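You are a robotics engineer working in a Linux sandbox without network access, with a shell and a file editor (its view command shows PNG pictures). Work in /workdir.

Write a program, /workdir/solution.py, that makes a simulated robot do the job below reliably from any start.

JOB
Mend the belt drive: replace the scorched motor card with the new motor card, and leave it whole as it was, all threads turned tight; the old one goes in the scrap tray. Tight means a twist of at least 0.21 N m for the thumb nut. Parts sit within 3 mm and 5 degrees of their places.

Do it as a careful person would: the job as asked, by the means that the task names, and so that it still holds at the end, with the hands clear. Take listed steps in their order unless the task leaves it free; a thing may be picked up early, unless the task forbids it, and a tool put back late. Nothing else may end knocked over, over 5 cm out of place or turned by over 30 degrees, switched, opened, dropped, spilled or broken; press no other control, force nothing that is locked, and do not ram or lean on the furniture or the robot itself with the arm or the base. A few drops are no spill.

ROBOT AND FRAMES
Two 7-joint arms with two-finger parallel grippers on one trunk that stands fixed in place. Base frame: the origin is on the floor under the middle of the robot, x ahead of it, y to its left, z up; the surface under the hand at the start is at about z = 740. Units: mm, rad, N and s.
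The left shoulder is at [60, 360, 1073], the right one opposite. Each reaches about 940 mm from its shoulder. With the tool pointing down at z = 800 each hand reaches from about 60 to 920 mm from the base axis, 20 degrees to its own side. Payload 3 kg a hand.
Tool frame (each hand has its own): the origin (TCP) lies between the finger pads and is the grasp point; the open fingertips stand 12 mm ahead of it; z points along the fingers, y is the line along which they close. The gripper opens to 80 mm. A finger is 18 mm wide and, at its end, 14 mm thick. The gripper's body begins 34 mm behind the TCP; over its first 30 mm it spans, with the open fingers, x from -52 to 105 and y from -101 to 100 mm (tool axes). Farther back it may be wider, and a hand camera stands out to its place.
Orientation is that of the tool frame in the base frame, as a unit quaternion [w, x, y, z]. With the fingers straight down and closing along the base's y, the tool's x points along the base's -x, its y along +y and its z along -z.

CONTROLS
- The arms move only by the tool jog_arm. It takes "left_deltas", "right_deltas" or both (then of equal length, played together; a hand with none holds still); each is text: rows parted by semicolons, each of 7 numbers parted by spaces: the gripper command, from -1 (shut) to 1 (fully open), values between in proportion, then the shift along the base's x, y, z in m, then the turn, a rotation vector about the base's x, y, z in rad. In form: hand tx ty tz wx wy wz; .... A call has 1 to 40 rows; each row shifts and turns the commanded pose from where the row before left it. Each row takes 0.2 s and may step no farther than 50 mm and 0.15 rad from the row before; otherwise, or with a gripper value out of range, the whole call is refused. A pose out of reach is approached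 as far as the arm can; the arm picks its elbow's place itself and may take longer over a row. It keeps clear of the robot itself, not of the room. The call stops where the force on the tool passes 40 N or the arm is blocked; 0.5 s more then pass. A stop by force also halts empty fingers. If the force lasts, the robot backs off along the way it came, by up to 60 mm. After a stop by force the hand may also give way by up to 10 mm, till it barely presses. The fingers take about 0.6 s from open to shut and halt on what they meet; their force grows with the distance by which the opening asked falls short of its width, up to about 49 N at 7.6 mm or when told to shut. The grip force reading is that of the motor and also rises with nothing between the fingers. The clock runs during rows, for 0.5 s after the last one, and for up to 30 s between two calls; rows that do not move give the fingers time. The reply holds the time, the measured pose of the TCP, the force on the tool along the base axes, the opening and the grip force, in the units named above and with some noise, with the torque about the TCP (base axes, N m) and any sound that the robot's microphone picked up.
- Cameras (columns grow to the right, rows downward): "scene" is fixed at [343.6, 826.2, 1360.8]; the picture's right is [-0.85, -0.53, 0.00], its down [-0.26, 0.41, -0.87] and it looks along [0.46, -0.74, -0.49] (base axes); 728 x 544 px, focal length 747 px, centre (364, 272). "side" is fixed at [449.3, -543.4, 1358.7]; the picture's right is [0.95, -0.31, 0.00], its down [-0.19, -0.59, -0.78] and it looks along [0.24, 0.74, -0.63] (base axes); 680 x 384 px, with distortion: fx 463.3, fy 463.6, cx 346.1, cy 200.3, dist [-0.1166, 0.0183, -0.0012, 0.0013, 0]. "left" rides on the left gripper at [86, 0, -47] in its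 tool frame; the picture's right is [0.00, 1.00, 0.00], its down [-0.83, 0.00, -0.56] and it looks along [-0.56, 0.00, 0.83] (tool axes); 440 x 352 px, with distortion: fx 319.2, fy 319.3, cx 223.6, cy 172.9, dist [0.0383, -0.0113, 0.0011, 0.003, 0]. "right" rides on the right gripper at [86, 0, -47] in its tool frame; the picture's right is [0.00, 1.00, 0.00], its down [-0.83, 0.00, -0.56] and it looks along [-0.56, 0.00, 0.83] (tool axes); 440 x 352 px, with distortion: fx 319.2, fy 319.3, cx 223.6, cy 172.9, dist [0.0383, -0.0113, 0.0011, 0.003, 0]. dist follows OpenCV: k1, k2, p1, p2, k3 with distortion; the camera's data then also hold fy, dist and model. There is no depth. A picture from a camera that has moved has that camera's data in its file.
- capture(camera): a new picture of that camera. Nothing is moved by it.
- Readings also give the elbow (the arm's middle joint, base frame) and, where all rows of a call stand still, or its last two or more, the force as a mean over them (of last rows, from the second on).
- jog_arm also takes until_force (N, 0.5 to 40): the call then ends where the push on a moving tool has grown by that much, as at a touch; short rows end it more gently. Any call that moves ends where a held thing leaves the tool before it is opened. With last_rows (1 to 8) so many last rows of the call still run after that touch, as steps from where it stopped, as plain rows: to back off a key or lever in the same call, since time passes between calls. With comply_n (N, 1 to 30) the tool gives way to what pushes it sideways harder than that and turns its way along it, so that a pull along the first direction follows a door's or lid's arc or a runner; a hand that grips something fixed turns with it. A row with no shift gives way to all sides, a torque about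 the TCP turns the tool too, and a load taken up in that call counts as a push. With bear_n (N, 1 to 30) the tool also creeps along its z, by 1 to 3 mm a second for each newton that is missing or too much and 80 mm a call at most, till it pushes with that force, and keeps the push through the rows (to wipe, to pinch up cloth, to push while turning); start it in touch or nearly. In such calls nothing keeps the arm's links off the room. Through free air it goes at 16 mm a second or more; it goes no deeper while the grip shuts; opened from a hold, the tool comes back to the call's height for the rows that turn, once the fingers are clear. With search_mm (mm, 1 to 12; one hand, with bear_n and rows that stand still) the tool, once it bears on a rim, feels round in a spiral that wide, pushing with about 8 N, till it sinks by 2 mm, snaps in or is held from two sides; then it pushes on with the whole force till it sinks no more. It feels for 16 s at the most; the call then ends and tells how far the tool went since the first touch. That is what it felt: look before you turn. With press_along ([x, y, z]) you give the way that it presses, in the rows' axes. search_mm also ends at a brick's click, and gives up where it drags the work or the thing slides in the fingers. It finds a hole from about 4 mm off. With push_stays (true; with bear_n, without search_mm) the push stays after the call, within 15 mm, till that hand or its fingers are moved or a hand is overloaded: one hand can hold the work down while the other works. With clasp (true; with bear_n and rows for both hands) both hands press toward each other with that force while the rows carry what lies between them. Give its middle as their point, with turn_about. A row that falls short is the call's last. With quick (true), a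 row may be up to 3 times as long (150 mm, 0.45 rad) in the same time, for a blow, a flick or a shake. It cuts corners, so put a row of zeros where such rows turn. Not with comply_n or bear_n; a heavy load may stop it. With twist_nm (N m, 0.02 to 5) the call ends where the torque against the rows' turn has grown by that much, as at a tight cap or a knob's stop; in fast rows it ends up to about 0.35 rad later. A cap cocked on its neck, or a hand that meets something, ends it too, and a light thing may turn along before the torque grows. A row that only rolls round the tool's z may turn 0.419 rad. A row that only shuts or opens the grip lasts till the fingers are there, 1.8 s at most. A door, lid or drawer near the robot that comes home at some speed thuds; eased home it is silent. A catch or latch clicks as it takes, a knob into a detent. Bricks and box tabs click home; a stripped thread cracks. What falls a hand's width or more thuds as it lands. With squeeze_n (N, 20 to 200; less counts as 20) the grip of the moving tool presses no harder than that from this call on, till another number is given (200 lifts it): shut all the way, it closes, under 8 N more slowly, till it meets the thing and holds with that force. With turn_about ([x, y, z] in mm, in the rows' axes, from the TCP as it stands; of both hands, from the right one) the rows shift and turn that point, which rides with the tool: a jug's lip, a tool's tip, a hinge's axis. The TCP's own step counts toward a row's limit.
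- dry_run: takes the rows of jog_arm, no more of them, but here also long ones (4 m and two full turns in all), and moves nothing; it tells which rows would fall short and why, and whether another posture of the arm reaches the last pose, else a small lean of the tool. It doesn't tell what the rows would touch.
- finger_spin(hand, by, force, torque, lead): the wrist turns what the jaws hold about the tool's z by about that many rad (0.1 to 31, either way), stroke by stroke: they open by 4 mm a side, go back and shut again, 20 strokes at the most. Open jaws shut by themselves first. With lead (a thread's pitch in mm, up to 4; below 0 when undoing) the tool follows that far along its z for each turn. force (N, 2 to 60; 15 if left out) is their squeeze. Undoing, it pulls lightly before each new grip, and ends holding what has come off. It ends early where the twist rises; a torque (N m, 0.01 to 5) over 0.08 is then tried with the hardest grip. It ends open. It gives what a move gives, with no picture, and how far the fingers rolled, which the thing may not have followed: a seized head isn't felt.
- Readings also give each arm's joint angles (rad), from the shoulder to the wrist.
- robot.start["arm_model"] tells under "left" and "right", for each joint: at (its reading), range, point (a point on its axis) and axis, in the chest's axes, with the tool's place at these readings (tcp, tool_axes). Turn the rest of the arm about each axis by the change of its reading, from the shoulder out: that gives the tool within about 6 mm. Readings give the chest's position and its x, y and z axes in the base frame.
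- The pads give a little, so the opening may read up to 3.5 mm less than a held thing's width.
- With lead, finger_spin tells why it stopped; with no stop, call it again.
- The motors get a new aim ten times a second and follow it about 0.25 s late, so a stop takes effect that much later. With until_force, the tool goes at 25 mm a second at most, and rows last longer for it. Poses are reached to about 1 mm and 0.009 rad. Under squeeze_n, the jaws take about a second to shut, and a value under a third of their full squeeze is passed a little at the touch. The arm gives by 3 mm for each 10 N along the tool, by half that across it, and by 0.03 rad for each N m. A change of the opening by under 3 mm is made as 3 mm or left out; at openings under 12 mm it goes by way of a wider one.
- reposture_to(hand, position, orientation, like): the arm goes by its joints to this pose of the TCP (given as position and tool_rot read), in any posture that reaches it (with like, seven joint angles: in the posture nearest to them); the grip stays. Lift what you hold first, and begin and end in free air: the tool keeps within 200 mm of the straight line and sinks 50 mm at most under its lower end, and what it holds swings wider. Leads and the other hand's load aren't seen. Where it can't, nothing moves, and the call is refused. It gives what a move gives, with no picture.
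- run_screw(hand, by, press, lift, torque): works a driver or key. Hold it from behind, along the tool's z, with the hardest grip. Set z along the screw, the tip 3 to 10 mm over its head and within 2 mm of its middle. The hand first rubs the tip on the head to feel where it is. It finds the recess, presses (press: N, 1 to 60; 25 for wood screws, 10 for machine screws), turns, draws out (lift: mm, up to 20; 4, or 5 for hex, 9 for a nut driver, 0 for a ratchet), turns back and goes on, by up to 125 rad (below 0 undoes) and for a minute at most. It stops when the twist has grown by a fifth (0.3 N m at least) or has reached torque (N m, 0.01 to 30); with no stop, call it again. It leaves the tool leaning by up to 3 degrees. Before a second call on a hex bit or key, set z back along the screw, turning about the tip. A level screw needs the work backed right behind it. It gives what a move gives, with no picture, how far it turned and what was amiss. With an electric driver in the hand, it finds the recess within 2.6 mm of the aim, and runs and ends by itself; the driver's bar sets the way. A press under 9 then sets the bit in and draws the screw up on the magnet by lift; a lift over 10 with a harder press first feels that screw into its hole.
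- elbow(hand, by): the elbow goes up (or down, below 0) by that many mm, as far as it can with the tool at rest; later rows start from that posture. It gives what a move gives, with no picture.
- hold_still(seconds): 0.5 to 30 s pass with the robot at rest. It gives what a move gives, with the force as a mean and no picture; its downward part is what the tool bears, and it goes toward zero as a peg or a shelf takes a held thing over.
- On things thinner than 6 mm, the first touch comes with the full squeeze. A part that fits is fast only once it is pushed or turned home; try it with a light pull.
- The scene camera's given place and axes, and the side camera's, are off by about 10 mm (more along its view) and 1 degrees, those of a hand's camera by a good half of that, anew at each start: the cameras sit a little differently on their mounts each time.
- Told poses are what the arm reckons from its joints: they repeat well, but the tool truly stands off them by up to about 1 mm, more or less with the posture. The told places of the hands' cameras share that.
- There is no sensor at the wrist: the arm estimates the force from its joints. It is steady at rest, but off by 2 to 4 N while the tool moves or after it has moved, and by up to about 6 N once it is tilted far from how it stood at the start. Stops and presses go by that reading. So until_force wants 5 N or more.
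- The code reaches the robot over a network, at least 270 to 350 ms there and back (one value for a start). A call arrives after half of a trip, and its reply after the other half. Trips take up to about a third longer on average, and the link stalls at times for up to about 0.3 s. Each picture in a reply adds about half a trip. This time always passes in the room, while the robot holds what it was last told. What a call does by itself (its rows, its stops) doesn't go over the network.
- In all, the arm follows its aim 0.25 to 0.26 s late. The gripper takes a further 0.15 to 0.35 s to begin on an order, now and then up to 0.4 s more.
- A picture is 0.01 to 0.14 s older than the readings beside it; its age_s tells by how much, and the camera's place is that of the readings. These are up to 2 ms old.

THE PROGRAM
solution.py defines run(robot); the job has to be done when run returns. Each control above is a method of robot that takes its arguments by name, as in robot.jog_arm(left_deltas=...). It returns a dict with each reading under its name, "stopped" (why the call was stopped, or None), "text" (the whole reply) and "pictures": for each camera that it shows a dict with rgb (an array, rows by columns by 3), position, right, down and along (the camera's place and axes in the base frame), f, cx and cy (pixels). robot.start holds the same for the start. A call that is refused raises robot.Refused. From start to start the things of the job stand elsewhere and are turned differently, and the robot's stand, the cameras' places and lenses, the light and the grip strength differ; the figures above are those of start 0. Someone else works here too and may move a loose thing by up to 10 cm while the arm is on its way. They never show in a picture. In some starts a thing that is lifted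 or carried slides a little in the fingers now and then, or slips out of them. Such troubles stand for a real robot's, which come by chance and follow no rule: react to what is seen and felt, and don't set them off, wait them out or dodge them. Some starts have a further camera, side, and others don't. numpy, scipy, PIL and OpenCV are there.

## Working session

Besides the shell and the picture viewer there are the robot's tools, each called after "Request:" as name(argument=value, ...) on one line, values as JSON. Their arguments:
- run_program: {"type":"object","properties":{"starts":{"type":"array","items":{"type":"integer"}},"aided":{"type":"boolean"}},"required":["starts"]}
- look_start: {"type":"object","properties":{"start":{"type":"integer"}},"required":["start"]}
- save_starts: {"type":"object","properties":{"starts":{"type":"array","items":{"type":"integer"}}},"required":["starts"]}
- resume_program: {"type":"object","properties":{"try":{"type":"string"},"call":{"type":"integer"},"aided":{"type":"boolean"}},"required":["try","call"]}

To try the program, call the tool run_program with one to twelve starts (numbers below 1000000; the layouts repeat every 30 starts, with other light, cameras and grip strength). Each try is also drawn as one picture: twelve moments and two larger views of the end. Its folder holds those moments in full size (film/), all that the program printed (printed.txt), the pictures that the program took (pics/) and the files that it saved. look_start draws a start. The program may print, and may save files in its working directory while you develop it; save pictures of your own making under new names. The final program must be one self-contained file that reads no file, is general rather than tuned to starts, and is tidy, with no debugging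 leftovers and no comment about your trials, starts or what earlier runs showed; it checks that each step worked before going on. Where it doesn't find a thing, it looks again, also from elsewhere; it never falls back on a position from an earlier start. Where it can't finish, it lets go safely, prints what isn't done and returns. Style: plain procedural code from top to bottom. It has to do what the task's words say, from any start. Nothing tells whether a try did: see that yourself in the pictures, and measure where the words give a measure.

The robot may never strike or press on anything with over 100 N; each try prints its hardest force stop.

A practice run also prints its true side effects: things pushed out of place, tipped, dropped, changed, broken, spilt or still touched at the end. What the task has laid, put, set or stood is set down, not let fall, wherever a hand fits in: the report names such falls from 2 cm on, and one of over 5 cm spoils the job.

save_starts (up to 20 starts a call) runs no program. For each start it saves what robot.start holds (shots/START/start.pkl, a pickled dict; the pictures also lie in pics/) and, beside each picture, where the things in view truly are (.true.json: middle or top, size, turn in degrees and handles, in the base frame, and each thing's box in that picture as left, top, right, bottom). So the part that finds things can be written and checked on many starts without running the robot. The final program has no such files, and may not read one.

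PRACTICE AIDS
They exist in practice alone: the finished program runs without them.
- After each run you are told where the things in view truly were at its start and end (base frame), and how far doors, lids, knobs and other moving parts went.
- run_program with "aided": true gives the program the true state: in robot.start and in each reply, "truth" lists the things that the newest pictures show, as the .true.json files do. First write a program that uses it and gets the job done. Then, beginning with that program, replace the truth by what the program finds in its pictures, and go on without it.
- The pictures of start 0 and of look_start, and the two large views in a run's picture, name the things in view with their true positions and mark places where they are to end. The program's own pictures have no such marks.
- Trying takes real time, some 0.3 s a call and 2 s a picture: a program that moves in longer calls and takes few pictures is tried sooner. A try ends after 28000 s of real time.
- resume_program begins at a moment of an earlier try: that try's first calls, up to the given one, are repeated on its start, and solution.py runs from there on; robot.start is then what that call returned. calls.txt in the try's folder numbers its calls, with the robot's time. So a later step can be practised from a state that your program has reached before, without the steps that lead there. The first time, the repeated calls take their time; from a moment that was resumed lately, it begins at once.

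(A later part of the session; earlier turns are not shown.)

Request:
resume_program(try="014_start59", call=38, aided=true)

```text
start 59: the program ran to its end; ended at 226 s after 83 calls; force stops 0; side effects: none; picture: runs/015_start59/film.png
truly, at the start (base frame, mm): drive chassis middle [750.0, 130.0, 810.0], turned -147.0 degrees; drive cover middle [750.0, 130.0, 842.0], turned -147.0 degrees; motor card middle [954.0, 237.0, 781.0], turned -116.0 degrees; thumb nut middle [815.0, 171.0, 878.0], turned -147.0 degrees; thumb nut middle [685.0, 88.0, 878.0], turned -147.0 degrees; scrap top [803.0, -217.0, 744.0], turned -129.0 degrees; scrap tray middle [803.0, -217.0, 752.0], turned -129.0 degrees
truly, at the end (base frame, mm): drive chassis middle [671.0, 22.0, 810.0], turned -90.0 degrees; drive cover middle [671.0, 22.0, 842.0], turned -90.0 degrees; motor card middle [877.0, 273.0, 781.0], turned -112.0 degrees; thumb nut middle [671.0, 99.0, 878.0], turned -90.0 degrees; thumb nut middle [671.0, -55.0, 878.0], turned -90.0 degrees; scrap top [803.0, -217.0, 744.0], turned -129.0 degrees; card holder middle [878.0, 272.0, 752.0], turned -112.0 degrees
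sim 226 real 219 calls 121 pics 10
```

```bash
cd /workdir && ls && wc -l src/*.py dev/wrap.py && cat runs/015_start59/log.txt | cut -c1-260
```

```text
dev
log.txt
pics
runs
shots
solution.py
src
start0
v
  152 src/a_geom.py
   83 src/b_parts.py
  298 src/c_vision.py
  181 src/d_motion.py
  232 src/e_plan.py
  191 src/f_handle.py
  267 src/g_job.py
   99 dev/wrap.py
 1503 total
#39 91/101 r go<travel<travel [399.0, -520.3, 1100.3] y0 l0 e -1.0 -0.3 0.3|0.1 0.1 0.0 F 0 0 -2 Tz -0.02 w 80.0 0.1 j-21 
#40 95/104 l go<travel [698.9, 300.3, 1000.1] y-90 l0 e -1.1 0.3 0.1|-0.4 -0.2 -0.0 F -1 1 -1 Tz 0.05 w 80.0 0.1 j-87 
step (0, 0, -40)
#41 97/105 l go [698.6, 300.7, 960.4] y-90 l0 e -0.3 0.4 0.3|0.0 0.2 0.1 F -1 1 -0 Tz 0.12 w 80.0 0.1 j-87 
#42 98/106 r still [399.6, -519.9, 1100.4] y0 l0 e -0.4 0.1 0.4|0.1 0.2 0.0 F -1 0 -2 Tz 0.15 w 80.0 0.0 j-21 
#43 99/107 r still [399.6, -519.9, 1100.4] y0 l0 e -0.4 0.1 0.4|0.1 0.2 0.0 F -1 -0 -2 Tz 0.16 w 80.0 0.0 j-21 
step (30, -20, 0)
#44 101/108 l go [728.4, 280.6, 960.5] y-90 l0 e -0.3 -0.2 -0.4|0.0 0.0 -0.0 F -2 1 -0 Tz 0.16 w 80.0 0.1 j-87 
#45 102/109 r still [399.8, -519.8, 1100.3] y0 l0 e -0.2 0.2 0.3|0.1 0.2 0.0 F -0 -0 -1 Tz 0.16 w 80.0 0.0 j-21 
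#46 104/110 r still [399.8, -519.8, 1100.2] y0 l0 e -0.2 0.2 0.2|0.1 0.2 0.0 F -0 -0 -1 Tz 0.17 w 80.0 0.0 j-21 
step (0, 0, 40)
#47 106/111 l go [729.2, 280.2, 999.4] y-90 l0 e 0.9 -0.7 -1.0|0.0 0.0 0.0 F -1 1 -1 Tz 0.15 w 80.0 0.1 j-86 
#48 107/112 r still [399.8, -519.9, 1100.3] y-0 l0 e -0.2 0.1 0.3|0.1 0.2 0.0 F -1 -0 -1 Tz 0.14 w 80.0 0.1 j-21 
#49 108/113 r still [399.8, -519.8, 1100.3] y0 l0 e -0.2 0.2 0.3|0.1 0.2 0.0 F -1 0 -1 Tz 0.15 w 80.0 0.0 j-21 
step (0.5, 0, 0)
#50 109/114 l go [729.3, 280.2, 999.6] y-90 l0 e -0.5 -0.1 0.0|0.0 0.0 -0.0 F -1 1 -1 Tz 0.15 w 80.0 0.1 j-86 
#51 111/114 r still [399.8, -519.8, 1100.3] y0 l0 e -0.2 0.2 0.3|0.1 0.2 0.0 F -1 0 -1 Tz 0.14 w 80.0 0.1 j-21 
#52 112/115 r still [399.8, -519.8, 1100.3] y0 l0 e -0.2 0.2 0.3|0.1 0.2 0.0 F -1 -0 -2 Tz 0.14 w 80.0 0.1 j-21 
step (0.5, 0, 0)
#53 113/116 l go [730.1, 281.1, 999.6] y-90 l0 e 0.3 0.8 0.0|0.0 0.0 -0.0 F -0 1 0 Tz 0.17 w 80.0 0.0 j-86 
#54 114/117 r still [399.8, -519.8, 1100.3] y0 l0 e -0.2 0.2 0.3|0.1 0.2 0.0 F -1 -0 -1 Tz 0.14 w 80.0 0.0 j-21 
#55 116/118 r still [399.8, -519.8, 1100.3] y0 l0 e -0.2 0.2 0.3|0.1 0.2 0.0 F -1 0 -2 Tz 0.12 w 80.0 0.1 j-21 
step (-0.5, 0, 0)
#56 117/119 l go [730.1, 281.0, 999.6] y-90 l0 e 0.5 0.0 0.0|0.0 0.0 0.0 F -1 1 0 Tz 0.17 w 80.0 0.1 j-86 
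#57 118/120 r still [399.7, -519.8, 1100.3] y0 l0 e -0.3 0.2 0.3|0.1 0.2 0.0 F -0 0 -1 Tz 0.13 w 80.0 0.2 j-21 
#58 119/120 r still [399.8, -519.8, 1100.3] y0 l0 e -0.2 0.2 0.3|0.1 0.2 0.0 F -1 0 -1 Tz 0.13 w 80.0 0.1 j-21 
step (0, 0.5, 0)
#59 120/121 l go [730.1, 280.9, 999.6] y-90 l0 e 0.0 -0.5 0.0|0.0 0.0 -0.0 F -0 1 -0 Tz 0.16 w 80.0 0.0 j-86 
#60 122/122 r still [399.7, -519.8, 1100.3] y0 l0 e -0.3 0.2 0.3|0.1 0.2 0.0 F -0 0 -1 Tz 0.12 w 80.0 0.0 j-21 
#61 123/123 r still [399.7, -519.8, 1100.3] y0 l0 e -0.3 0.2 0.3|0.1 0.2 0.0 F -1 0 -2 Tz 0.12 w 80.0 0.1 j-21 
step (0, -0.5, 0)
#62 124/124 l go [730.1, 281.0, 999.6] y-90 l0 e 0.0 0.5 0.0|0.0 0.0 0.0 F -1 1 0 Tz 0.16 w 80.0 0.2 j-86 
#63 125/124 r still [399.8, -519.8, 1100.3] y0 l0 e -0.2 0.2 0.3|0.1 0.2 0.0 F -1 -0 -2 Tz 0.13 w 80.0 0.0 j-21 
#64 127/125 r still [399.8, -519.8, 1100.3] y0 l0 e -0.2 0.2 0.3|0.1 0.2 0.0 F -0 0 -1 Tz 0.14 w 80.0 0.0 j-21 
step (0, -0.5, 0)
#65 128/126 l go [729.3, 279.9, 999.7] y-90 l0 e -0.8 -0.5 0.1|0.0 0.0 -0.0 F -1 1 -0 Tz 0.17 w 80.0 0.0 j-86 
#66 129/127 r still [399.8, -519.8, 1100.3] y0 l0 e -0.2 0.2 0.3|0.1 0.2 0.0 F -0 -0 -1 Tz 0.14 w 80.0 0.0 j-21 
#67 130/128 r still [399.8, -519.8, 1100.3] y0 l0 e -0.2 0.2 0.3|0.1 0.2 0.0 F -1 -0 -1 Tz 0.13 w 80.0 0.1 j-21 
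DRAG 200 8 55 4 4 35
#68 134/130 l go<travel<inspect [859.1, 249.1, 940.9] y-8 l10 e 0.4 -0.2 0.3|-0.1 0.1 0.1 F 0 1 -2 Tz 0.09 w 80.0 0.0 j-7 
#69 PIC 1 left inspect<look_over
   recognise card holder True (954.7 237.0 740.0|-116.3 0.0 0.0) edge 0.84 like 0.76 share 1.00
     TRUE card holder [954.0, 237.0, 752.0] -116.0 0 [740.0, 764.0]
spare 2.1752235569471168
#70 136/132 l go<travel [858.8, 249.5, 971.3] y-8 l10 e -0.3 0.4 -0.2|0.1 -0.0 -0.1 F 1 0 -2 Tz 0.04 w 80.0 0.1 j-7 
#71 139/134 l go<travel [947.7, 240.8, 849.6] y-19 l55 e 0.1 0.2 -0.2|-0.0 0.1 0.2 F 1 2 -1 Tz -0.2 w 53.8 0.0 j-54 
#72 141/135 l go [947.8, 239.8, 820.3] y-20 l55 e 0.2 -0.8 0.5|-0.0 0.1 -0.3 F -2 3 -1 Tz -0.27 w 53.8 0.1 j-54 
#73 143/137 l set_jaws [947.7, 239.7, 820.2] y-20 l55 e -0.1 -0.1 -0.1|0.1 -0.0 0.1 F -2 3 -1 Tz -0.26 w 31.6 35.5 j-54 
#74 144/139 l go [947.5, 241.2, 823.3] y-19 l55 e -0.1 0.6 -0.5|-0.4 -0.0 -0.1 F -1 2 -2 Tz -0.26 w 31.6 35.8 j-55 
#75 147/142 l go [916.7, 255.3, 828.8] y-19 l55 e 0.5 -0.8 1.0|0.2 -0.2 0.1 F 3 0 -2 Tz -0.2 w 31.2 36.3 j-66 
#76 PIC 2 left 
     TRUE motor card [931.0, 251.0, 790.0] -111.0 14 [752.0, 829.0]
     TRUE card holder [938.0, 247.0, 757.0] -112.0 13 [740.0, 774.0]
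#77 149/145 l go [917.4, 255.0, 827.0] y-19 l55 e 1.2 -1.1 7.2|0.1 -0.5 0.1 F 2 -2 8 Tz -0.19 w 31.2 36.1 j-66 
#78 151/148 l set_jaws [917.1, 255.1, 827.2] y-19 l55 e -0.3 0.1 0.2|0.2 0.1 -0.1 F 1 2 -2 Tz -0.1 w 54.2 0.1 j-66 
#79 153/149 l go [915.5, 256.7, 849.3] y-19 l55 e -1.6 1.6 -7.9|-0.0 0.7 0.1 F 0 1 -1 Tz -0.26 w 54.2 0.0 j-64 
target (923.4 252.6 740.0|-116.3 0.0 0.0)
DRAG 20 2 45 4 4 35
#80 155/151 l go<travel<inspect [916.1, 256.4, 970.8] y-19 l55 e 0.6 -0.3 -0.2|0.0 0.1 -0.0 F 1 3 -2 Tz -0.32 w 54.2 0.0 j-54 
#81 158/153 l go<travel<inspect [842.4, 262.9, 949.1] y-7 l5 e -0.4 0.3 0.8|-0.0 -0.2 -0.0 F -2 0 -1 Tz -0.03 w 80.0 0.0 j-6 
#82 PIC 3 left inspect<look_over
   recognise card holder True (941.6 246.5 740.0|-111.7 0.0 0.0) edge 0.66 like 0.71 share 1.00
     TRUE card holder [941.0, 246.0, 752.0] -112.0 0 [740.0, 764.0]
#83 160/155 l go<travel<inspect [847.2, 258.3, 940.2] y-7 l10 e 0.5 -0.5 -0.4|-0.0 0.1 0.1 F -2 1 -2 Tz 0.14 w 80.0 0.0 j-8 
#84 PIC 4 left inspect<look_over
   recognise card holder True (941.6 246.5 740.0|-111.7 0.0 0.0) edge 0.66 like 0.70 share 1.00
     TRUE card holder [941.0, 246.0, 752.0] -112.0 0 [740.0, 764.0]
spare 7.3974255244999085
#85 161/157 l go<travel [847.3, 258.7, 954.4] y-7 l10 e 0.1 0.4 -0.8|0.0 0.1 -0.0 F -1 1 -1 Tz 0.19 w 80.0 0.1 j-8 
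#86 165/159 l go<travel [939.5, 247.4, 851.4] y-21 l45 e -0.3 0.2 1.1|-0.2 -0.4 0.2 F 1 2 -1 Tz -0.25 w 53.8 0.0 j-44 
#87 167/160 l go [939.6, 246.7, 820.1] y-22 l45 e -0.2 -0.5 -0.2|0.2 0.0 -0.3 F 1 3 -1 Tz -0.2 w 53.8 0.1 j-44 
#88 169/162 l set_jaws [939.8, 246.7, 820.2] y-22 l45 e 0.2 0.0 0.1|0.2 -0.0 0.1 F 1 3 1 Tz -0.24 w 31.6 17.4 j-44 
#89 170/164 l go [939.4, 248.0, 822.7] y-22 l45 e -0.4 0.8 -1.6|-0.4 0.1 -0.3 F -1 4 -1 Tz -0.27 w 31.6 17.6 j-45 
#90 173/168 l go [908.2, 259.4, 829.2] y-22 l45 e 0.9 -0.8 0.9|-0.1 -0.1 0.1 F 0 1 -2 Tz -0.17 w 31.6 17.6 j-53 
#91 PIC 5 left 
     TRUE motor card [914.0, 257.0, 791.0] -112.0 14 [755.0, 828.0]
     TRUE card holder [921.0, 254.0, 752.0] -111.0 0 [740.0, 764.0]
#92 175/171 l go [906.9, 260.9, 825.4] y-21 l45 e -0.4 0.7 5.1|-0.0 -0.4 0.3 F -0 2 5 Tz -0.19 w 31.6 17.6 j-53 
#93 177/172 l set_jaws [906.9, 261.1, 825.2] y-21 l45 e 0.0 0.2 -0.2|0.0 0.0 0.0 F -1 3 -2 Tz -0.15 w 53.4 0.0 j-53 
#94 179/175 l go [907.1, 260.3, 850.7] y-22 l45 e 0.2 -0.8 -4.5|0.3 0.4 -0.0 F -2 4 -3 Tz -0.23 w 53.4 0.1 j-51 
target (909.1 259.5 740.0|-111.7 0.0 0.0)
DRAG 20 2 30 0 0 30
#95 180/176 l go<travel<inspect [906.5, 260.7, 954.6] y-22 l45 e -0.6 0.4 -0.6|0.0 0.1 -0.0 F -1 3 -3 Tz -0.26 w 53.4 0.0 j-44 
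#96 184/178 l go<travel<inspect [828.5, 268.6, 948.9] y-7 l5 e -0.0 -0.4 0.6|-0.1 -0.3 0.2 F -2 -1 -1 Tz -0.02 w 79.6 0.1 j-6 
#97 PIC 6 left inspect<look_over
   recognise card holder True (921.3 255.0 740.0|-111.6 0.0 0.0) edge 0.74 like 0.75 share 1.00
     TRUE card holder [921.0, 255.0, 752.0] -111.0 0 [740.0, 764.0]
spare 9.628337129023521
#98 188/181 l go<travel [919.9, 256.2, 850.6] y-22 l30 e 0.5 0.5 0.2|-0.2 0.0 -0.3 F -3 2 -0 Tz -0.04 w 53.8 0.1 j-30 
#99 190/183 l go [918.7, 255.5, 819.9] y-22 l30 e -0.7 -0.2 -0.5|0.3 -0.2 -0.4 F -2 2 -2 Tz -0.01 w 53.8 0.0 j-30 
#100 192/184 l set_jaws [918.8, 255.3, 820.2] y-21 l30 e 0.1 -0.2 0.3|-0.1 0.1 0.6 F -3 2 -2 Tz 0.04 w 31.6 17.7 j-29 
#101 193/186 l go [919.5, 256.2, 820.1] y-22 l30 e 0.1 0.5 -0.3|0.2 -0.1 -0.0 F -3 1 -1 Tz 0.18 w 31.6 17.3 j-30 
#102 196/189 l go [892.7, 266.4, 820.7] y-22 l30 e 1.2 -0.4 0.3|-0.2 0.2 -0.4 F 2 1 -0 Tz -0.06 w 31.6 17.6 j-36 
#103 PIC 7 left 
     TRUE motor card [900.0, 263.0, 782.0] -112.0 5 [745.0, 818.0]
     TRUE card holder [902.0, 262.0, 753.0] -112.0 2 [740.0, 766.0]
#104 197/192 l go [891.1, 266.8, 821.0] y-21 l30 e -0.4 0.0 0.6|-0.2 -0.0 0.1 F 2 1 -0 Tz -0.09 w 31.6 17.3 j-36 
#105 199/193 l set_jaws [890.8, 267.0, 820.9] y-21 l30 e -0.3 0.2 -0.1|0.3 0.4 0.1 F -0 2 -1 Tz -0.08 w 54.2 0.0 j-35 
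#106 201/195 l go [890.8, 267.3, 850.0] y-21 l30 e 0.0 0.3 -0.9|0.0 -0.0 -0.0 F -2 3 -1 Tz -0.16 w 54.2 0.0 j-34 
target (893.4 266.0 740.0|-111.6 0.0 0.0)
DRAG 20 2 20 4 0 30
#107 202/196 l go<travel<inspect [890.3, 267.2, 930.6] y-21 l30 e -0.5 -0.1 0.6|-0.0 -0.0 -0.0 F -1 2 -1 Tz 0.0 w 54.2 0.0 j-32 
#108 205/198 l go<travel<inspect [828.0, 272.8, 954.8] y-6 l0 e 0.3 -0.6 0.0|0.2 -0.0 0.0 F 0 -1 -0 Tz 0.08 w 80.0 0.1 j-5 
#109 PIC 8 left inspect<look_over
   recognise card holder True (901.4 262.7 740.0|-111.4 0.0 0.0) edge 0.89 like 0.69 share 1.00
     TRUE card holder [902.0, 263.0, 752.0] -111.0 0 [740.0, 764.0]
spare 8.786743251567941
#110 209/201 l go<travel [899.6, 263.4, 849.2] y-22 l20 e 0.1 -0.0 -0.7|0.0 -0.2 -0.2 F -2 1 -0 Tz 0.0 w 53.8 0.0 j-25 
#111 210/203 l go [899.2, 263.8, 820.0] y-21 l20 e -0.3 0.4 0.1|-0.2 0.2 0.1 F -1 1 -1 Tz 0.07 w 53.8 0.0 j-25 
#112 213/205 l set_jaws [899.3, 263.9, 820.4] y-21 l20 e 0.1 0.1 0.4|0.0 0.0 0.0 F -0 0 -2 Tz 0.06 w 31.6 18.1 j-25 
#113 214/206 l go [899.4, 263.2, 823.4] y-21 l20 e -0.1 -0.2 -0.5|0.3 0.0 0.1 F -1 1 -2 Tz -0.03 w 31.6 18.2 j-25 
#114 217/209 l go [872.4, 274.0, 824.8] y-21 l21 e 0.8 -0.4 0.9|-0.3 -0.5 0.2 F 4 0 1 Tz 0.1 w 31.6 18.0 j-29 
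#115 PIC 9 left 
     TRUE motor card [877.0, 272.0, 786.0] -111.0 4 [749.0, 822.0]
     TRUE card holder [879.0, 272.0, 752.0] -111.0 0 [740.0, 764.0]
#116 219/212 l go [871.4, 274.8, 820.3] y-22 l20 e -0.2 0.4 0.4|-0.0 0.1 -0.2 F 3 1 4 Tz 0.2 w 31.6 18.4 j-29 
#117 220/214 l set_jaws [870.9, 275.1, 819.2] y-22 l20 e -0.5 0.3 -1.1|0.0 0.1 0.0 F 0 1 1 Tz 0.02 w 54.2 0.0 j-29 
#118 222/215 l go [871.1, 274.8, 849.5] y-22 l20 e 0.2 -0.3 0.3|-0.0 -0.1 -0.0 F -0 0 1 Tz -0.02 w 54.2 0.0 j-29 
target (873.5 273.7 740.0|-111.4 0.0 0.0)
#119 223/217 l go<travel<inspect [870.2, 274.8, 929.3] y-22 l20 e -0.9 0.0 -0.7|0.0 0.1 0.1 F -0 3 -2 Tz 0.01 w 54.2 0.1 j-27 
#120 226/218 l go<travel<inspect [808.4, 280.2, 955.5] y-6 l0 e 0.7 -0.4 0.7|-0.1 0.1 0.1 F -0 1 -0 Tz 0.02 w 80.0 0.1 j-6 
#121 PIC 10 left inspect<look_over
   recognise card holder True (877.9 272.8 740.0|-111.7 0.0 0.0) edge 0.69 like 0.63 share 1.00
     TRUE card holder [878.0, 272.0, 752.0] -112.0 0 [740.0, 764.0]
```

```bash
cd /workdir && cat src/a_*.py src/b_*.py
```

```text
from contextlib import suppress
from itertools import islice, product

import cv2
import numpy as np
from scipy.spatial.transform import Rotation

# ---------------------------------------------------------------- frames (4 x 4, mm, degrees)


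def frame(x=0.0, y=0.0, z=0.0, yaw=0.0, pitch=0.0, roll=0.0):
    T = np.eye(4)
    T[:3, :3] = Rotation.from_euler('ZYX', [yaw, pitch, roll], degrees=True).as_matrix()
    T[:3, 3] = x, y, z
    return T


def nudge(v):
    """The frame of a shift v[:3] and a rotation vector v[3:] in degrees."""
    T = np.eye(4)
    T[:3, :3] = cv2.Rodrigues(np.radians(np.asarray(v[3:6], float)))[0]
    T[:3, 3] = v[:3]
    return T


def inv(T):
    out = np.eye(4)
    out[:3, :3] = T[:3, :3].T
    out[:3, 3] = -T[:3, :3].T @ T[:3, 3]
    return out


def apply(T, points):
    return np.asarray(points, float) @ T[:3, :3].T + T[:3, 3]


def moved(T, x=0.0, y=0.0, z=0.0):
    return frame(x, y, z) @ T


def at_height(T, z):
    return moved(T, z=z - T[2, 3])


def turned(T, rotation):
    """T turned about its own origin by a rotation vector in the base's axes."""
    return frame(*T[:3, 3]) @ nudge([0, 0, 0, *rotation]) @ frame(*-T[:3, 3]) @ T


def yaw_of(T):
    return np.degrees(np.arctan2(T[1, 0], T[0, 0]))


def wrap(angle, period=360.0):
    return (angle + period / 2) % period - period / 2


def turn_between(A, B):
    return np.degrees(Rotation.from_matrix(B[:3, :3] @ A[:3, :3].T).as_rotvec())


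def gap(A, B):
    """How far two frames lie apart, in mm and in degrees."""
    return np.linalg.norm(A[:3, 3] - B[:3, 3]), np.linalg.norm(turn_between(A, B))


def fingers_down(x=0.0, y=0.0, z=0.0, yaw=0.0, pitch=0.0):
    """A tool frame that points down. A positive pitch lifts the hand's camera."""
    return frame(x, y, z, yaw, pitch) @ np.diag([-1.0, 1.0, -1.0, 1.0])


# ---------------------------------------------------------------- solid models

OTHER, GREEN, STEEL, BLUE, YELLOW, DARK, LIGHT, RED = range(8)


def prism(outline, low, high, colour, edges=True):
    outline = np.asarray(outline, float)
    n = len(outline)
    side = np.roll(outline, -1, 0) - outline
    normals = np.c_[side[:, 1], -side[:, 0], np.zeros(n)] / np.linalg.norm(side, axis=1)[:, None]
    normals = np.r_[normals, [[0, 0, -1], [0, 0, 1]]]
    corners = np.r_[np.c_[outline, np.full(n, low)], np.c_[outline, np.full(n, high)]]
    offsets = (normals @ corners.T).max(1)
    return dict(corners=corners, normals=normals, offsets=offsets, colour=colour, edges=edges,
                flat=high - low < 0.1)


def box(x, y, length, width, low, high, colour, edges=True):
    signs = np.array([[-1, -1], [1, -1], [1, 1], [-1, 1]])
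    return prism([x, y] + signs * [length / 2, width / 2], low, high, colour, edges)


def cylinder(x, y, diameter, low, high, colour, edges=True):
    a = np.arange(20) * np.pi / 10
    return prism([x, y] + np.c_[np.cos(a), np.sin(a)] * diameter * 0.503, low, high, colour, edges)


def shifted(solids, x=0.0, y=0.0, z=0.0):
    return [dict(s, corners=s['corners'] + [x, y, z], offsets=s['offsets'] + s['normals'] @ [x, y, z])
            for s in solids]


def model(solids, spacing=3.0):
    """Solids with points sampled along their edges; seams within one colour are left out."""
    rows = []
    for s in solids:
        n = len(s['corners']) // 2
        for i in range(n if s['edges'] else 0):
            j = (i + 1) % n
            lines = [(n + i, n + j, i, n + 1)]
            if not s['flat']:
                lines += [(i, j, i, n), (j, n + j, i, j)]
            for a, b, face_a, face_b in lines:
                start, run = s['corners'][a], s['corners'][b] - s['corners'][a]
                length = np.linalg.norm(run)
                count = max(1, int(length / spacing))
                normal_a, normal_b = s['normals'][face_a], s['normals'][face_b]
                points = start + np.outer((np.arange(count) + 0.5) / count, run)
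                seam = np.zeros(count, bool)
                for other in solids:
                    if other is not s and other['colour'] == s['colour'] and not s['flat']:
                        for step in (normal_a - normal_b, normal_b - normal_a):
                            depth = (points + 0.1 * step) @ other['normals'].T - other['offsets']
                            seam |= (depth < 0).all(1)
                outward = normal_a if s['flat'] else normal_a + normal_b
                if s['flat']:
                    normal_a = normal_b
                kind = s['flat'] or normal_a @ normal_b < 0.7, s['flat'], s['colour']
                rows += [np.r_[p, run / length, normal_a, normal_b, outward, kind] for p in points[~seam]]
    rows = np.array(rows)
    return dict(solids=solids, points=rows[:, :3], tangents=rows[:, 3:6], normal_a=rows[:, 6:9],
                normal_b=rows[:, 9:12], outward=rows[:, 12:15], sharp=rows[:, 15] > 0, mark=rows[:, 16] > 0,
                colour=rows[:, 17], corners=np.concatenate([s['corners'] for s in solids]))


def hidden(points, eye, solids):
    """Which of the points the solids hide from the eye."""
    result = np.zeros(len(points), bool)
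    for s in solids:
        if s['flat']:
            continue
        room = s['offsets'] - 0.15 - s['normals'] @ eye
        rate = (points - eye) @ s['normals'].T
        rate = np.where(np.abs(rate) < 1e-9, 1e-9, rate)
        t = room / rate
        enter = np.where(rate < 0, t, 0).max(1)
        leave = np.where(rate > 0, t, 1).min(1)
        result |= np.maximum(enter, 0) < np.minimum(leave, 1)
    return result


# ---------------------------------------------------------------- the parts, each with z = 0 at its foot

TABLE = 740.0
HEIGHT_DOUBT = 0.3
STUD_X, STUD_TOP = 77.0, 141.0
COVER_Z, NUT_Z, PLATE_Z, FILTER_Z, COMB_Z, CARD_Z = 48.0, 130.0, 92.0, 109.0, 64.0, 15.0
COMB_X, HOLDER_Z = 42.0, 5.0


def card_solids(colour):
    tops = [box(x, 0, length, 2.2, 53.4, 58.6, colour) for x, length in ((-59, 19), (0, 69), (59, 19))]
    return [box(0, 0, 137, 2.2, 0, 53.5, colour), box(0, 0, 32, 10, 57.4, 72.4, colour)] + tops


NUT = [cylinder(0, 0, 28, 4, 16.3, YELLOW), cylinder(0, 0, 6, 17, 17, DARK)]
COVER = [box(0, 0, 180, 122, 0, 82, STEEL), box(0, 0, 50, 14, 96, 108, DARK, False),
         box(0, 0, 46, 8, 82, 96, DARK, False)]
COVER += [box(7 * i, y, 3, 32, 82.05, 82.05, DARK) for i in range(-6, 7) for y in (-33.5, 33.5)]
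FILTER = [box(0, 0, 58, 58, 0, 14, LIGHT), box(0, 0, 48, 48, 14.05, 14.05, DARK)]
PLATE = [box(0, 0, 170, 100, 0, 2.3, LIGHT), box(0, 0, 50, 50, 2.3, 20.6, DARK)]
COMB = [box(0, 0, 14, 84, 0, 19.3, YELLOW)]
CARD = card_solids(BLUE)
HOLDER = [box(0, 0, 160, 48, 0, 11, DARK), box(0, -16, 71, 12.4, 11.05, 11.05, LIGHT)]
HOLDER += [box(x, 0, 14, 16, 11, 24, DARK, False) for x in (-59, 59)]
TRAY = [box(0, 0, 184, 114, 0, 4, RED, False)] + [box(x, 0, 3, 104, 0, 25, RED) for x in (-93.5, 93.5)]
TRAY += [box(0, y, 174, 3, 0, 25, RED) for y in (-58.5, 58.5)]
BASE = [box(0, 0, 180, 122, 0, 48, LIGHT)]
CLOSED = BASE + shifted(COVER, z=COVER_Z) + shifted(NUT, -STUD_X, 0, NUT_Z) + shifted(NUT, STUD_X, 0, NUT_Z)
CHASSIS = [box(0, y, 180, 2.7, 0, 46, LIGHT) for y in (-59.65, 59.65)]
CHASSIS += [box(x, 0, 14.6, 109.4, 46, PLATE_Z, LIGHT) for x in (-77.4, 77.4)]
CHASSIS += shifted(card_solids(RED), 0, -30, CARD_Z) + shifted(card_solids(GREEN), 0, 30, CARD_Z)

STUDS = [cylinder(x, 0, 5.8, PLATE_Z, STUD_TOP, LIGHT) for x in (-STUD_X, STUD_X)]
HAND = [box(-8.5, 0, 87, 202, -130, -34, LIGHT), box(70, 0, 70, 50, -80, -34, DARK),
        box(0, 0, 120, 120, -270, -130, LIGHT)]


def part(name, solids, colours, **traits):
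    """Grip is the tool's frame in the part's, seat the part's in the drive's. From entry down it is guided in."""
    return dict(dict(name=name, shape=model(solids), colours=colours, period=180, squeeze=200, pose=None, on=None,
                     hands=('left', 'right'), rests=0.0), **traits)


drive = part('drive', CLOSED, [STEEL], grip=fingers_down(z=148), opening=40, width=13.8)
holder = part('card holder', HOLDER + shifted(CARD, z=HOLDER_Z), [BLUE])
tray = part('scrap tray', TRAY, [RED])
nuts = [part('thumb nut', NUT, [YELLOW], period=15, grip=fingers_down(z=14), opening=42, width=26.7,
             on=drive, seat=frame(x, 0, NUT_Z), entry=15, rests=6.0, hands=('left',)) for x in (-STUD_X, STUD_X)]
cover = part('cover', COVER, [STEEL], grip=fingers_down(z=100), opening=40, width=13.8,
             on=drive, seat=frame(z=COVER_Z), entry=53)
air_filter = part('air filter', FILTER, [LIGHT, DARK], period=90, grip=fingers_down(z=13), opening=76, width=57.5,
                  squeeze=25, on=drive, seat=frame(z=FILTER_Z), entry=10)
plate = part('fan plate', PLATE, [LIGHT, DARK], grip=fingers_down(z=17), opening=70, width=49.7,
             on=drive, seat=frame(z=PLATE_Z), entry=54)
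combs = [part('card comb', COMB, [YELLOW], grip=fingers_down(0, -19, 18, -90, 22), opening=22, width=13.2,
              on=drive, seat=frame(x, 0, COMB_Z), entry=15) for x in (-COMB_X, COMB_X)]
old_card, new_card = (part(name, CARD, [BLUE], grip=fingers_down(z=67, pitch=10), opening=20, width=9.5,
                           on=on, seat=frame(z=CARD_Z), entry=82, rests=3.3)
                      for name, on in (('scorched card', drive), ('new card', holder)))
CASING = nuts + [cover, air_filter, plate] + combs
PARKING_ORDER = [cover, plate] + nuts + combs + [air_filter]
THINGS = CASING + [old_card, new_card, drive, holder, tray]


def rest_on(thing, carrier):
    """Notes that the thing is now in the drive, in the holder or (None) on its own, and how these look for it."""
    thing['on'] = carrier
    closed = cover['on'] is drive
    solids = BASE + STUDS if closed else CHASSIS + STUDS
    for t in nuts + [cover] if closed else THINGS:
        if t['on'] is drive:
            solids = solids + shifted(t['shape']['solids'], *t['seat'][:3, 3])
    drive['shape'] = model(solids)
    stocked = new_card['on'] is holder
    holder.update(shape=model(HOLDER + shifted(CARD, z=HOLDER_Z) * stocked), colours=[BLUE if stocked else DARK])


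def whereabouts(thing):
    if thing['on'] is None:
        return thing['pose']
    return thing['on']['pose'] @ (thing['seat'] if thing['on'] is drive else frame(z=HOLDER_Z))
```

```bash
cd /workdir && cat src/c_*.py
```

```text
# ---------------------------------------------------------------- pictures

MOUNT = np.array([[0, -0.8262, -0.5633, 86.0], [1, 0, 0, 0], [0, -0.5633, 0.8262, -47.0], [0, 0, 0, 1]])
mount_error = {'left': np.eye(4), 'right': np.eye(4)}
calibrated = {'left': False, 'right': False}


def make_view(hand, picture, opening, load=None):
    told = np.eye(4)
    told[:3] = np.c_[picture['right'], picture['down'], picture['along'], picture['position']]
    told[:3, :3] = Rotation.from_matrix(told[:3, :3]).as_matrix()
    rgb = cv2.GaussianBlur(picture['rgb'].astype(np.float32), (0, 0), 0.7)
    return dict(hand=hand, told=told, tool=told @ inv(MOUNT), opening=opening, load=load, rgb=rgb,
                colours=classify(rgb), focal=np.array([picture['f'], picture.get('fy', picture['f'])]),
                centre=np.array([picture['cx'], picture['cy']]), dist=picture.get('dist', np.zeros(5)))


def classify(rgb):
    r, g, b = np.moveaxis(cv2.GaussianBlur(rgb, (0, 0), 0.7) + 4, 2, 0)
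    brightest = np.maximum(np.maximum(r, g), b)
    colours = np.where(brightest < 105, DARK, LIGHT).astype(np.uint8)
    colours[(g > 1.5 * r) & (g > 1.1 * b) & (g > 24)] = GREEN
    colours[(b > 1.3 * r) & (b > 1.05 * g) & (b > 45)] = STEEL
    colours[(b > 2.0 * r) & (b > 1.55 * g) & (b > 45)] = BLUE
    colours[(r > 1.5 * b) & (g > 1.3 * b) & (r > 0.85 * g) & (r > 50)] = YELLOW
    colours[(r > 1.6 * g) & (r > 1.6 * b) & (r > 50)] = RED
    return colours


def camera(view):
    return view['told'] @ mount_error[view['hand']]


def pixels(view, points):
    """Where points, given in the camera's frame, show in the picture."""
    xy = np.clip(points[..., :2] / np.maximum(points[..., 2:], 1.0), -1.6, 1.6)
    x, y = xy[..., 0], xy[..., 1]
    k1, k2, p1, p2, k3 = view['dist']
    r = x * x + y * y
    scale = 1 + r * (k1 + r * (k2 + r * k3))
    bent = np.stack([x * scale + 2 * p1 * x * y + p2 * (r + 2 * x * x),
                     y * scale + 2 * p2 * x * y + p1 * (r + 2 * y * y)], -1)
    return bent * view['focal'] + view['centre']


def on_plane(view, uv, z):
    """The points at height z that these pixels show."""
    flat = (np.asarray(uv, float).reshape(-1, 1, 2) - view['centre']) / view['focal']
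    xy = cv2.undistortPoints(flat, np.eye(3), np.asarray(view['dist'], float)).reshape(-1, 2)
    C = camera(view)
    rays = np.c_[xy, np.ones(len(xy))] @ C[:3, :3].T
    return C[:3, 3] + rays * ((z - C[2, 3]) / np.minimum(rays[:, 2], -1e-3))[:, None]


def in_picture(view, uv, margin=0.0):
    height, width = view['colours'].shape
    return ((uv >= margin) & (uv <= [width - 1 - margin, height - 1 - margin])).all(-1)


def finger_mask(view):
    """The pixels that the hand's own fingers, and the load between them, may cover."""
    key = 'fingers', mount_error[view['hand']].tobytes()
    if key not in view:
        spare = 1.5 if calibrated[view['hand']] else 11.0
        mask = np.zeros(view['colours'].shape, np.uint8)
        to_camera = inv(MOUNT @ mount_error[view['hand']])
        for side in (-1, 1):
            for thick, wide, back, tip in ((15, 19, -14, 12), (26, 22, -36, -12)):
                corners = box(0, side * (view['opening'] + thick) / 2, wide + 2 * spare, thick + 2 * spare,
                              back, tip + spare, DARK)['corners']
                uv = pixels(view, apply(to_camera, corners))
                cv2.fillConvexPoly(mask, cv2.convexHull(np.round(uv).astype(np.int32)), 1)
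        if view['load']:
            load = render(view, view['load']['thing']['shape'], to_camera @ view['load']['grasp']) < 255
            mask |= cv2.dilate(load.astype(np.uint8), np.ones((15, 15), np.uint8))
        view[key] = mask > 0
    return view[key]


def open_to_view(view, uv, margin=0.0):
    ok = in_picture(view, uv, margin)
    at = np.round(uv[ok]).astype(int)
    ok[ok] = ~finger_mask(view)[at[:, 1], at[:, 0]]
    return ok


# ---------------------------------------------------------------- fitting a model to a picture's edges


def match_edges(view, shape, to_camera, reach):
    """For each edge point of the model in sight, the picture's edge across it within reach (mm)."""
    eye = inv(to_camera)[:3, 3]
    points = shape['points']
    front_a = ((eye - points) * shape['normal_a']).sum(1) > 0
    front_b = ((eye - points) * shape['normal_b']).sum(1) > 0
    rim = front_a != front_b
    index = np.flatnonzero((rim | (front_a & shape['sharp'])) & ~(shape['mark'] & (reach > 3.5)))
    seen = apply(to_camera, points[index])
    index = index[open_to_view(view, pixels(view, seen), 3) & (seen[:, 2] > 15)]
    index = index[~hidden(points[index], eye, shape['solids'])]
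    points = points[index]
    seen = apply(to_camera, points)
    uv = pixels(view, seen)
    if len(points) == 0:
        return dict(points=points, across=uv, target=uv, weight=np.zeros(0), span=np.zeros(0), count=0)
    along = pixels(view, apply(to_camera, points + 0.5 * shape['tangents'][index])) - uv
    along /= np.linalg.norm(along, axis=1)[:, None] + 1e-9
    across = along[:, ::-1] * [1, -1]
    outward = pixels(view, apply(to_camera, points + 0.5 * shape['outward'][index])) - uv
    across *= np.where((across * outward).sum(1) < 0, -1, 1)[:, None]
    span = np.clip(reach * view['focal'][0] / seen[:, 2], 1.5, 30)
    limit = np.ceil(span.max()) + 2.5
    steps = np.arange(-limit, limit + 0.1, 0.5)
    at = (uv[:, None] + steps[:, None] * across[:, None]).astype(np.float32)
    profile = sum(cv2.remap(view['rgb'], at + (slide * along[:, None]).astype(np.float32), None, cv2.INTER_LINEAR,
                            borderMode=cv2.BORDER_REPLICATE) for slide in (-1.2, 0, 1.2)) / 3
    own = cv2.remap(view['colours'], at, None, cv2.INTER_NEAREST) == shape['colour'][index, None]
    change = profile[:, 4:] - profile[:, :-4]
    slope = np.linalg.norm(change, axis=2)
    before, peak, after, steps = slope[:, 2:-4], slope[:, 3:-3], slope[:, 4:-2], steps[5:-5]
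    peaks = (peak >= before) & (peak > after) & (peak > 9) & (np.abs(steps) <= span[:, None])
    brighter_outside = change[:, 3:-3].sum(2) > 0
    peaks &= ~shape['mark'][index, None] | (brighter_outside == (shape['colour'][index, None] == DARK))
    merit = peaks * np.sqrt(peak) * np.exp(-(steps / span[:, None]) ** 2)
    merit *= 1 + rim[index, None] * (own[:, :-10] & ~own[:, 10:])
    best = merit.argmax(1)
    before, peak, after = (a[np.arange(len(best)), best] for a in (before, peak, after))
    offset = steps[best] + 0.25 * (before - after) / np.minimum(before - 2 * peak + after, -1e-3)
    found = peaks.any(1)
    return dict(points=points[found], across=across[found], target=(uv + offset[:, None] * across)[found],
                weight=np.minimum(peak[found] / 40, 1), span=span[found], count=len(points))


def misses(view, match, to_camera):
    return ((pixels(view, apply(to_camera, match['points'])) - match['target']) * match['across']).sum(1)


def solve(views, matches, place, x, sigma, slack=0.6, rounds=3):
    """Robust least squares for x, with a prior of 0 +- sigma; place(view, x) is model to camera."""
    def residuals(x):
        return np.concatenate([misses(v, m, place(v, x)) for v, m in zip(views, matches)])

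    weight = np.concatenate([m['weight'] for m in matches])
    tolerance = slack * np.concatenate([m['span'] for m in matches])
    for _ in range(rounds):
        r = residuals(x)
        J = np.stack([(residuals(x + 0.01 * e) - r) / 0.01 for e in np.eye(len(x))], 1)
        w = 0.5 * weight / (1 + (r / tolerance) ** 2) ** 2
        x = x - np.linalg.solve((J.T * w) @ J + np.diag(sigma ** -2.0), (J.T * w) @ r + x / sigma ** 2)
    return x


def fit(views, shape, place, sigma, reaches=(6, 4, 3, 2, 1), x=None):
    """Returns the fitted x and the share of the model's edges that the pictures then bear out."""
    sigma = np.asarray(sigma, float)
    x = np.zeros(len(sigma)) if x is None else x
    for reach in reaches:
        matches = [match_edges(v, shape, place(v, x), reach) for v in views]
        x = solve(views, matches, place, x, sigma)
    close = sum((np.abs(misses(v, m, place(v, x))) < 1.0).sum() for v, m in zip(views, matches))
    return x, close / max(sum(m['count'] for m in matches), 20)


def fit_resting(views, shape, T, reaches=(6, 4, 3, 2, 1)):
    """Refines place and heading of a thing that rests on something level."""
    def pose(x):
        return frame(T[0, 3] + x[0], T[1, 3] + x[1], T[2, 3], x[2]) @ frame(*-T[:3, 3]) @ T

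    x, quality = fit(views, shape, lambda v, x: inv(camera(v)) @ pose(x), [15, 15, 10], reaches)
    return pose(x), quality


def fit_free(views, shape, T, sigma=(10, 10, 10, 5, 5, 5), reaches=(6, 4, 3, 2, 1)):
    x, quality = fit(views, shape, lambda v, x: inv(camera(v)) @ T @ nudge(x), sigma, reaches)
    return T @ nudge(x), quality


def calibrate(views, shape, poses):
    """Finds the camera's true seat on the hand from views of one thing, fitted in each view alone."""
    hand = views[0]['hand']
    matches = [match_edges(v, shape, inv(camera(v)) @ T, 1) for v, T in zip(views, poses)]
    middle = np.mean([T[:3, 3] for T in poses], 0)
    start = frame(middle[0], middle[1], TABLE, yaw_of(poses[0]))

    def pose(x):
        return start @ frame(x[6], x[7], x[8], x[9])

    def place(view, x):
        return inv(view['told'] @ nudge(x[:6])) @ pose(x)

    sigma = np.array([8, 8, 8, 1, 1, 1, 30, 30, HEIGHT_DOUBT, 5.0])
    x = solve(views, matches, place, np.zeros(10), sigma, 100, 4)
    x = solve(views, matches, place, x, sigma, 2, 4)
    x, quality = fit(views, shape, place, sigma, (1.5, 1), x)
    mount_error[hand] = nudge(x[:6])
    return pose(x), quality


# ---------------------------------------------------------------- searching a picture for a model


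def render(view, shape, to_camera, scale=1.0):
    """The colours that the model would show, 255 where it is not."""
    height, width = view['colours'].shape
    canvas = np.full((int(height * scale), int(width * scale)), 255, np.uint8)
    eye = inv(to_camera)[:3, 3]
    for s in sorted(shape['solids'], key=lambda s: s['corners'][:, 2].mean() * np.sign(eye[2])):
        seen = apply(to_camera, s['corners'])
        if seen[:, 2].min() > 5 and not (s['flat'] and eye[2] < s['corners'][0, 2]):
            hull = cv2.convexHull(np.round(pixels(view, seen) * scale * 8).astype(np.int32))
            cv2.fillConvexPoly(canvas, hull, int(s['colour']), shift=3)
    return canvas


LIKENESS = np.array([  # rows: the colour expected; columns: the colour seen
    [0, 0, 0, 0, 0, 0, 0, 0],
    [0, 1, 0, 0, 0, .3, 0, 0],
    [0, -1, 1, .4, -1, .1, -.5, -1],
    [0, -1, .5, 1, -.5, .2, -.3, -1],
    [0, -.4, -1, -1, 1, 0, 0, 0],
    [0, -.6, -.3, -.3, -1, 1, 0, -1],
    [0, -.6, -.6, -1, -.3, .2, 1, -1],
    [0, -1, -1, -1, -.5, -.3, -.5, 1]], np.float32)


def likeness(view, shape, T):
    """How well the picture's colours bear out the model there (1 at best), and how much of it is in sight."""
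    canvas = render(view, shape, inv(camera(view)) @ T)
    inside = (canvas < 255) & ~finger_mask(view)
    if inside.sum() < 30:
        return -1.0, 0.0
    outline = cv2.convexHull(pixels(view, apply(inv(camera(view)) @ T, shape['corners'])).astype(np.float32))
    seen = np.zeros(canvas.shape, np.uint8)
    cv2.fillConvexPoly(seen, outline.astype(np.int32), 1)
    share = (seen & ~finger_mask(view)).sum() / max(cv2.contourArea(outline), 1)
    return LIKENESS[canvas[inside], view['colours'][inside]].mean(), min(share, 1.0)


def slide_model(view, shape, T, radius, scale):
    """Slides the model's picture by up to radius (mm); returns the best score and the pose that goes with it."""
    to_camera = inv(camera(view)) @ T
    canvas = render(view, shape, to_camera, scale)
    if (canvas < 255).sum() < 12:
        return -1.0, T
    middle = shape['corners'].mean(0)
    seen = apply(to_camera, middle)
    pad = int(min(radius * view['focal'][0] * scale / seen[2], 60)) + 1
    rim = (cv2.dilate((canvas < 255).astype(np.uint8), np.ones((7, 7), np.uint8)) > 0) & (canvas == 255)
    left, top, width, height = cv2.boundingRect((rim | (canvas < 255)).astype(np.uint8))
    colours = np.where(finger_mask(view), OTHER, view['colours']).astype(np.uint8)
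    colours = cv2.resize(colours, canvas.shape[::-1], interpolation=cv2.INTER_NEAREST)
    colours = np.pad(colours, pad)[top:top + height + 2 * pad, left:left + width + 2 * pad]
    canvas, rim = (a[top:top + height, left:left + width] for a in (canvas, rim))
    shown = [c for c in np.unique(canvas) if c < 255]
    areas = np.array([(canvas == c).sum() for c in shown])
    score = 0.4 * cv2.matchTemplate(LIKENESS[GREEN][colours], (rim / max(rim.sum(), 1)).astype(np.float32),
                                    cv2.TM_CCORR)
    for c, area, part in zip(shown, areas, np.sqrt(areas) / np.sqrt(areas).sum()):
        score += cv2.matchTemplate(LIKENESS[c][colours], (canvas == c).astype(np.float32), cv2.TM_CCORR) * part / area
    row, column = np.unravel_index(score.argmax(), score.shape)
    middle = apply(T, middle)
    there = on_plane(view, pixels(view, seen) + (np.array([column, row]) - pad) / scale, middle[2])[0]
    return score.max(), moved(T, *(there - middle))


def search(view, shape, guesses, radius, keep=3):
    """The best of the guessed poses of a resting thing, slid into place and fitted: (pose, quality)."""
    size = np.ptp(shape['corners'], axis=0).max()
    tried = []
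    for T in guesses:
        distance = np.linalg.norm(T[:3, 3] - camera(view)[:3, 3])
        scale = min(1.0, 90 * distance / (size * view['focal'][0]))
        tried.append((*slide_model(view, shape, T, radius, scale), scale))
    best = None, -1.0
    for _, T, scale in sorted(tried, key=lambda t: -t[0])[:keep]:
        T = slide_model(view, shape, T, radius / 2, scale)[1]
        T, quality = fit_resting([view], shape, T)
        alike, share = likeness(view, shape, T)
        quality = min(quality, alike) * min(1.0, share / 0.3)
        if quality > best[1]:
            best = T, quality
    return best


def blobs(view, wanted, z, least_area, most_area=np.inf):
    """Middles (at height z) of the patches of the wanted colours whose area (mm2) lies in these bounds."""
    mask = (np.isin(view['colours'], wanted) & ~finger_mask(view)).astype(np.uint8)
    mask = cv2.morphologyEx(mask, cv2.MORPH_CLOSE, np.ones((5, 5), np.uint8))
    mask = cv2.morphologyEx(mask, cv2.MORPH_OPEN, np.ones((3, 3), np.uint8))
    _, _, stats, centres = cv2.connectedComponentsWithStats(mask)
    found = []
    for area, centre in sorted(zip(stats[1:, 4], centres[1:]), key=lambda b: -b[0]):
        point = on_plane(view, centre, z)[0]
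        if least_area < area * (np.linalg.norm(point - camera(view)[:3, 3]) / view['focal'][0]) ** 2 < most_area:
            found.append(point)
    return found
```

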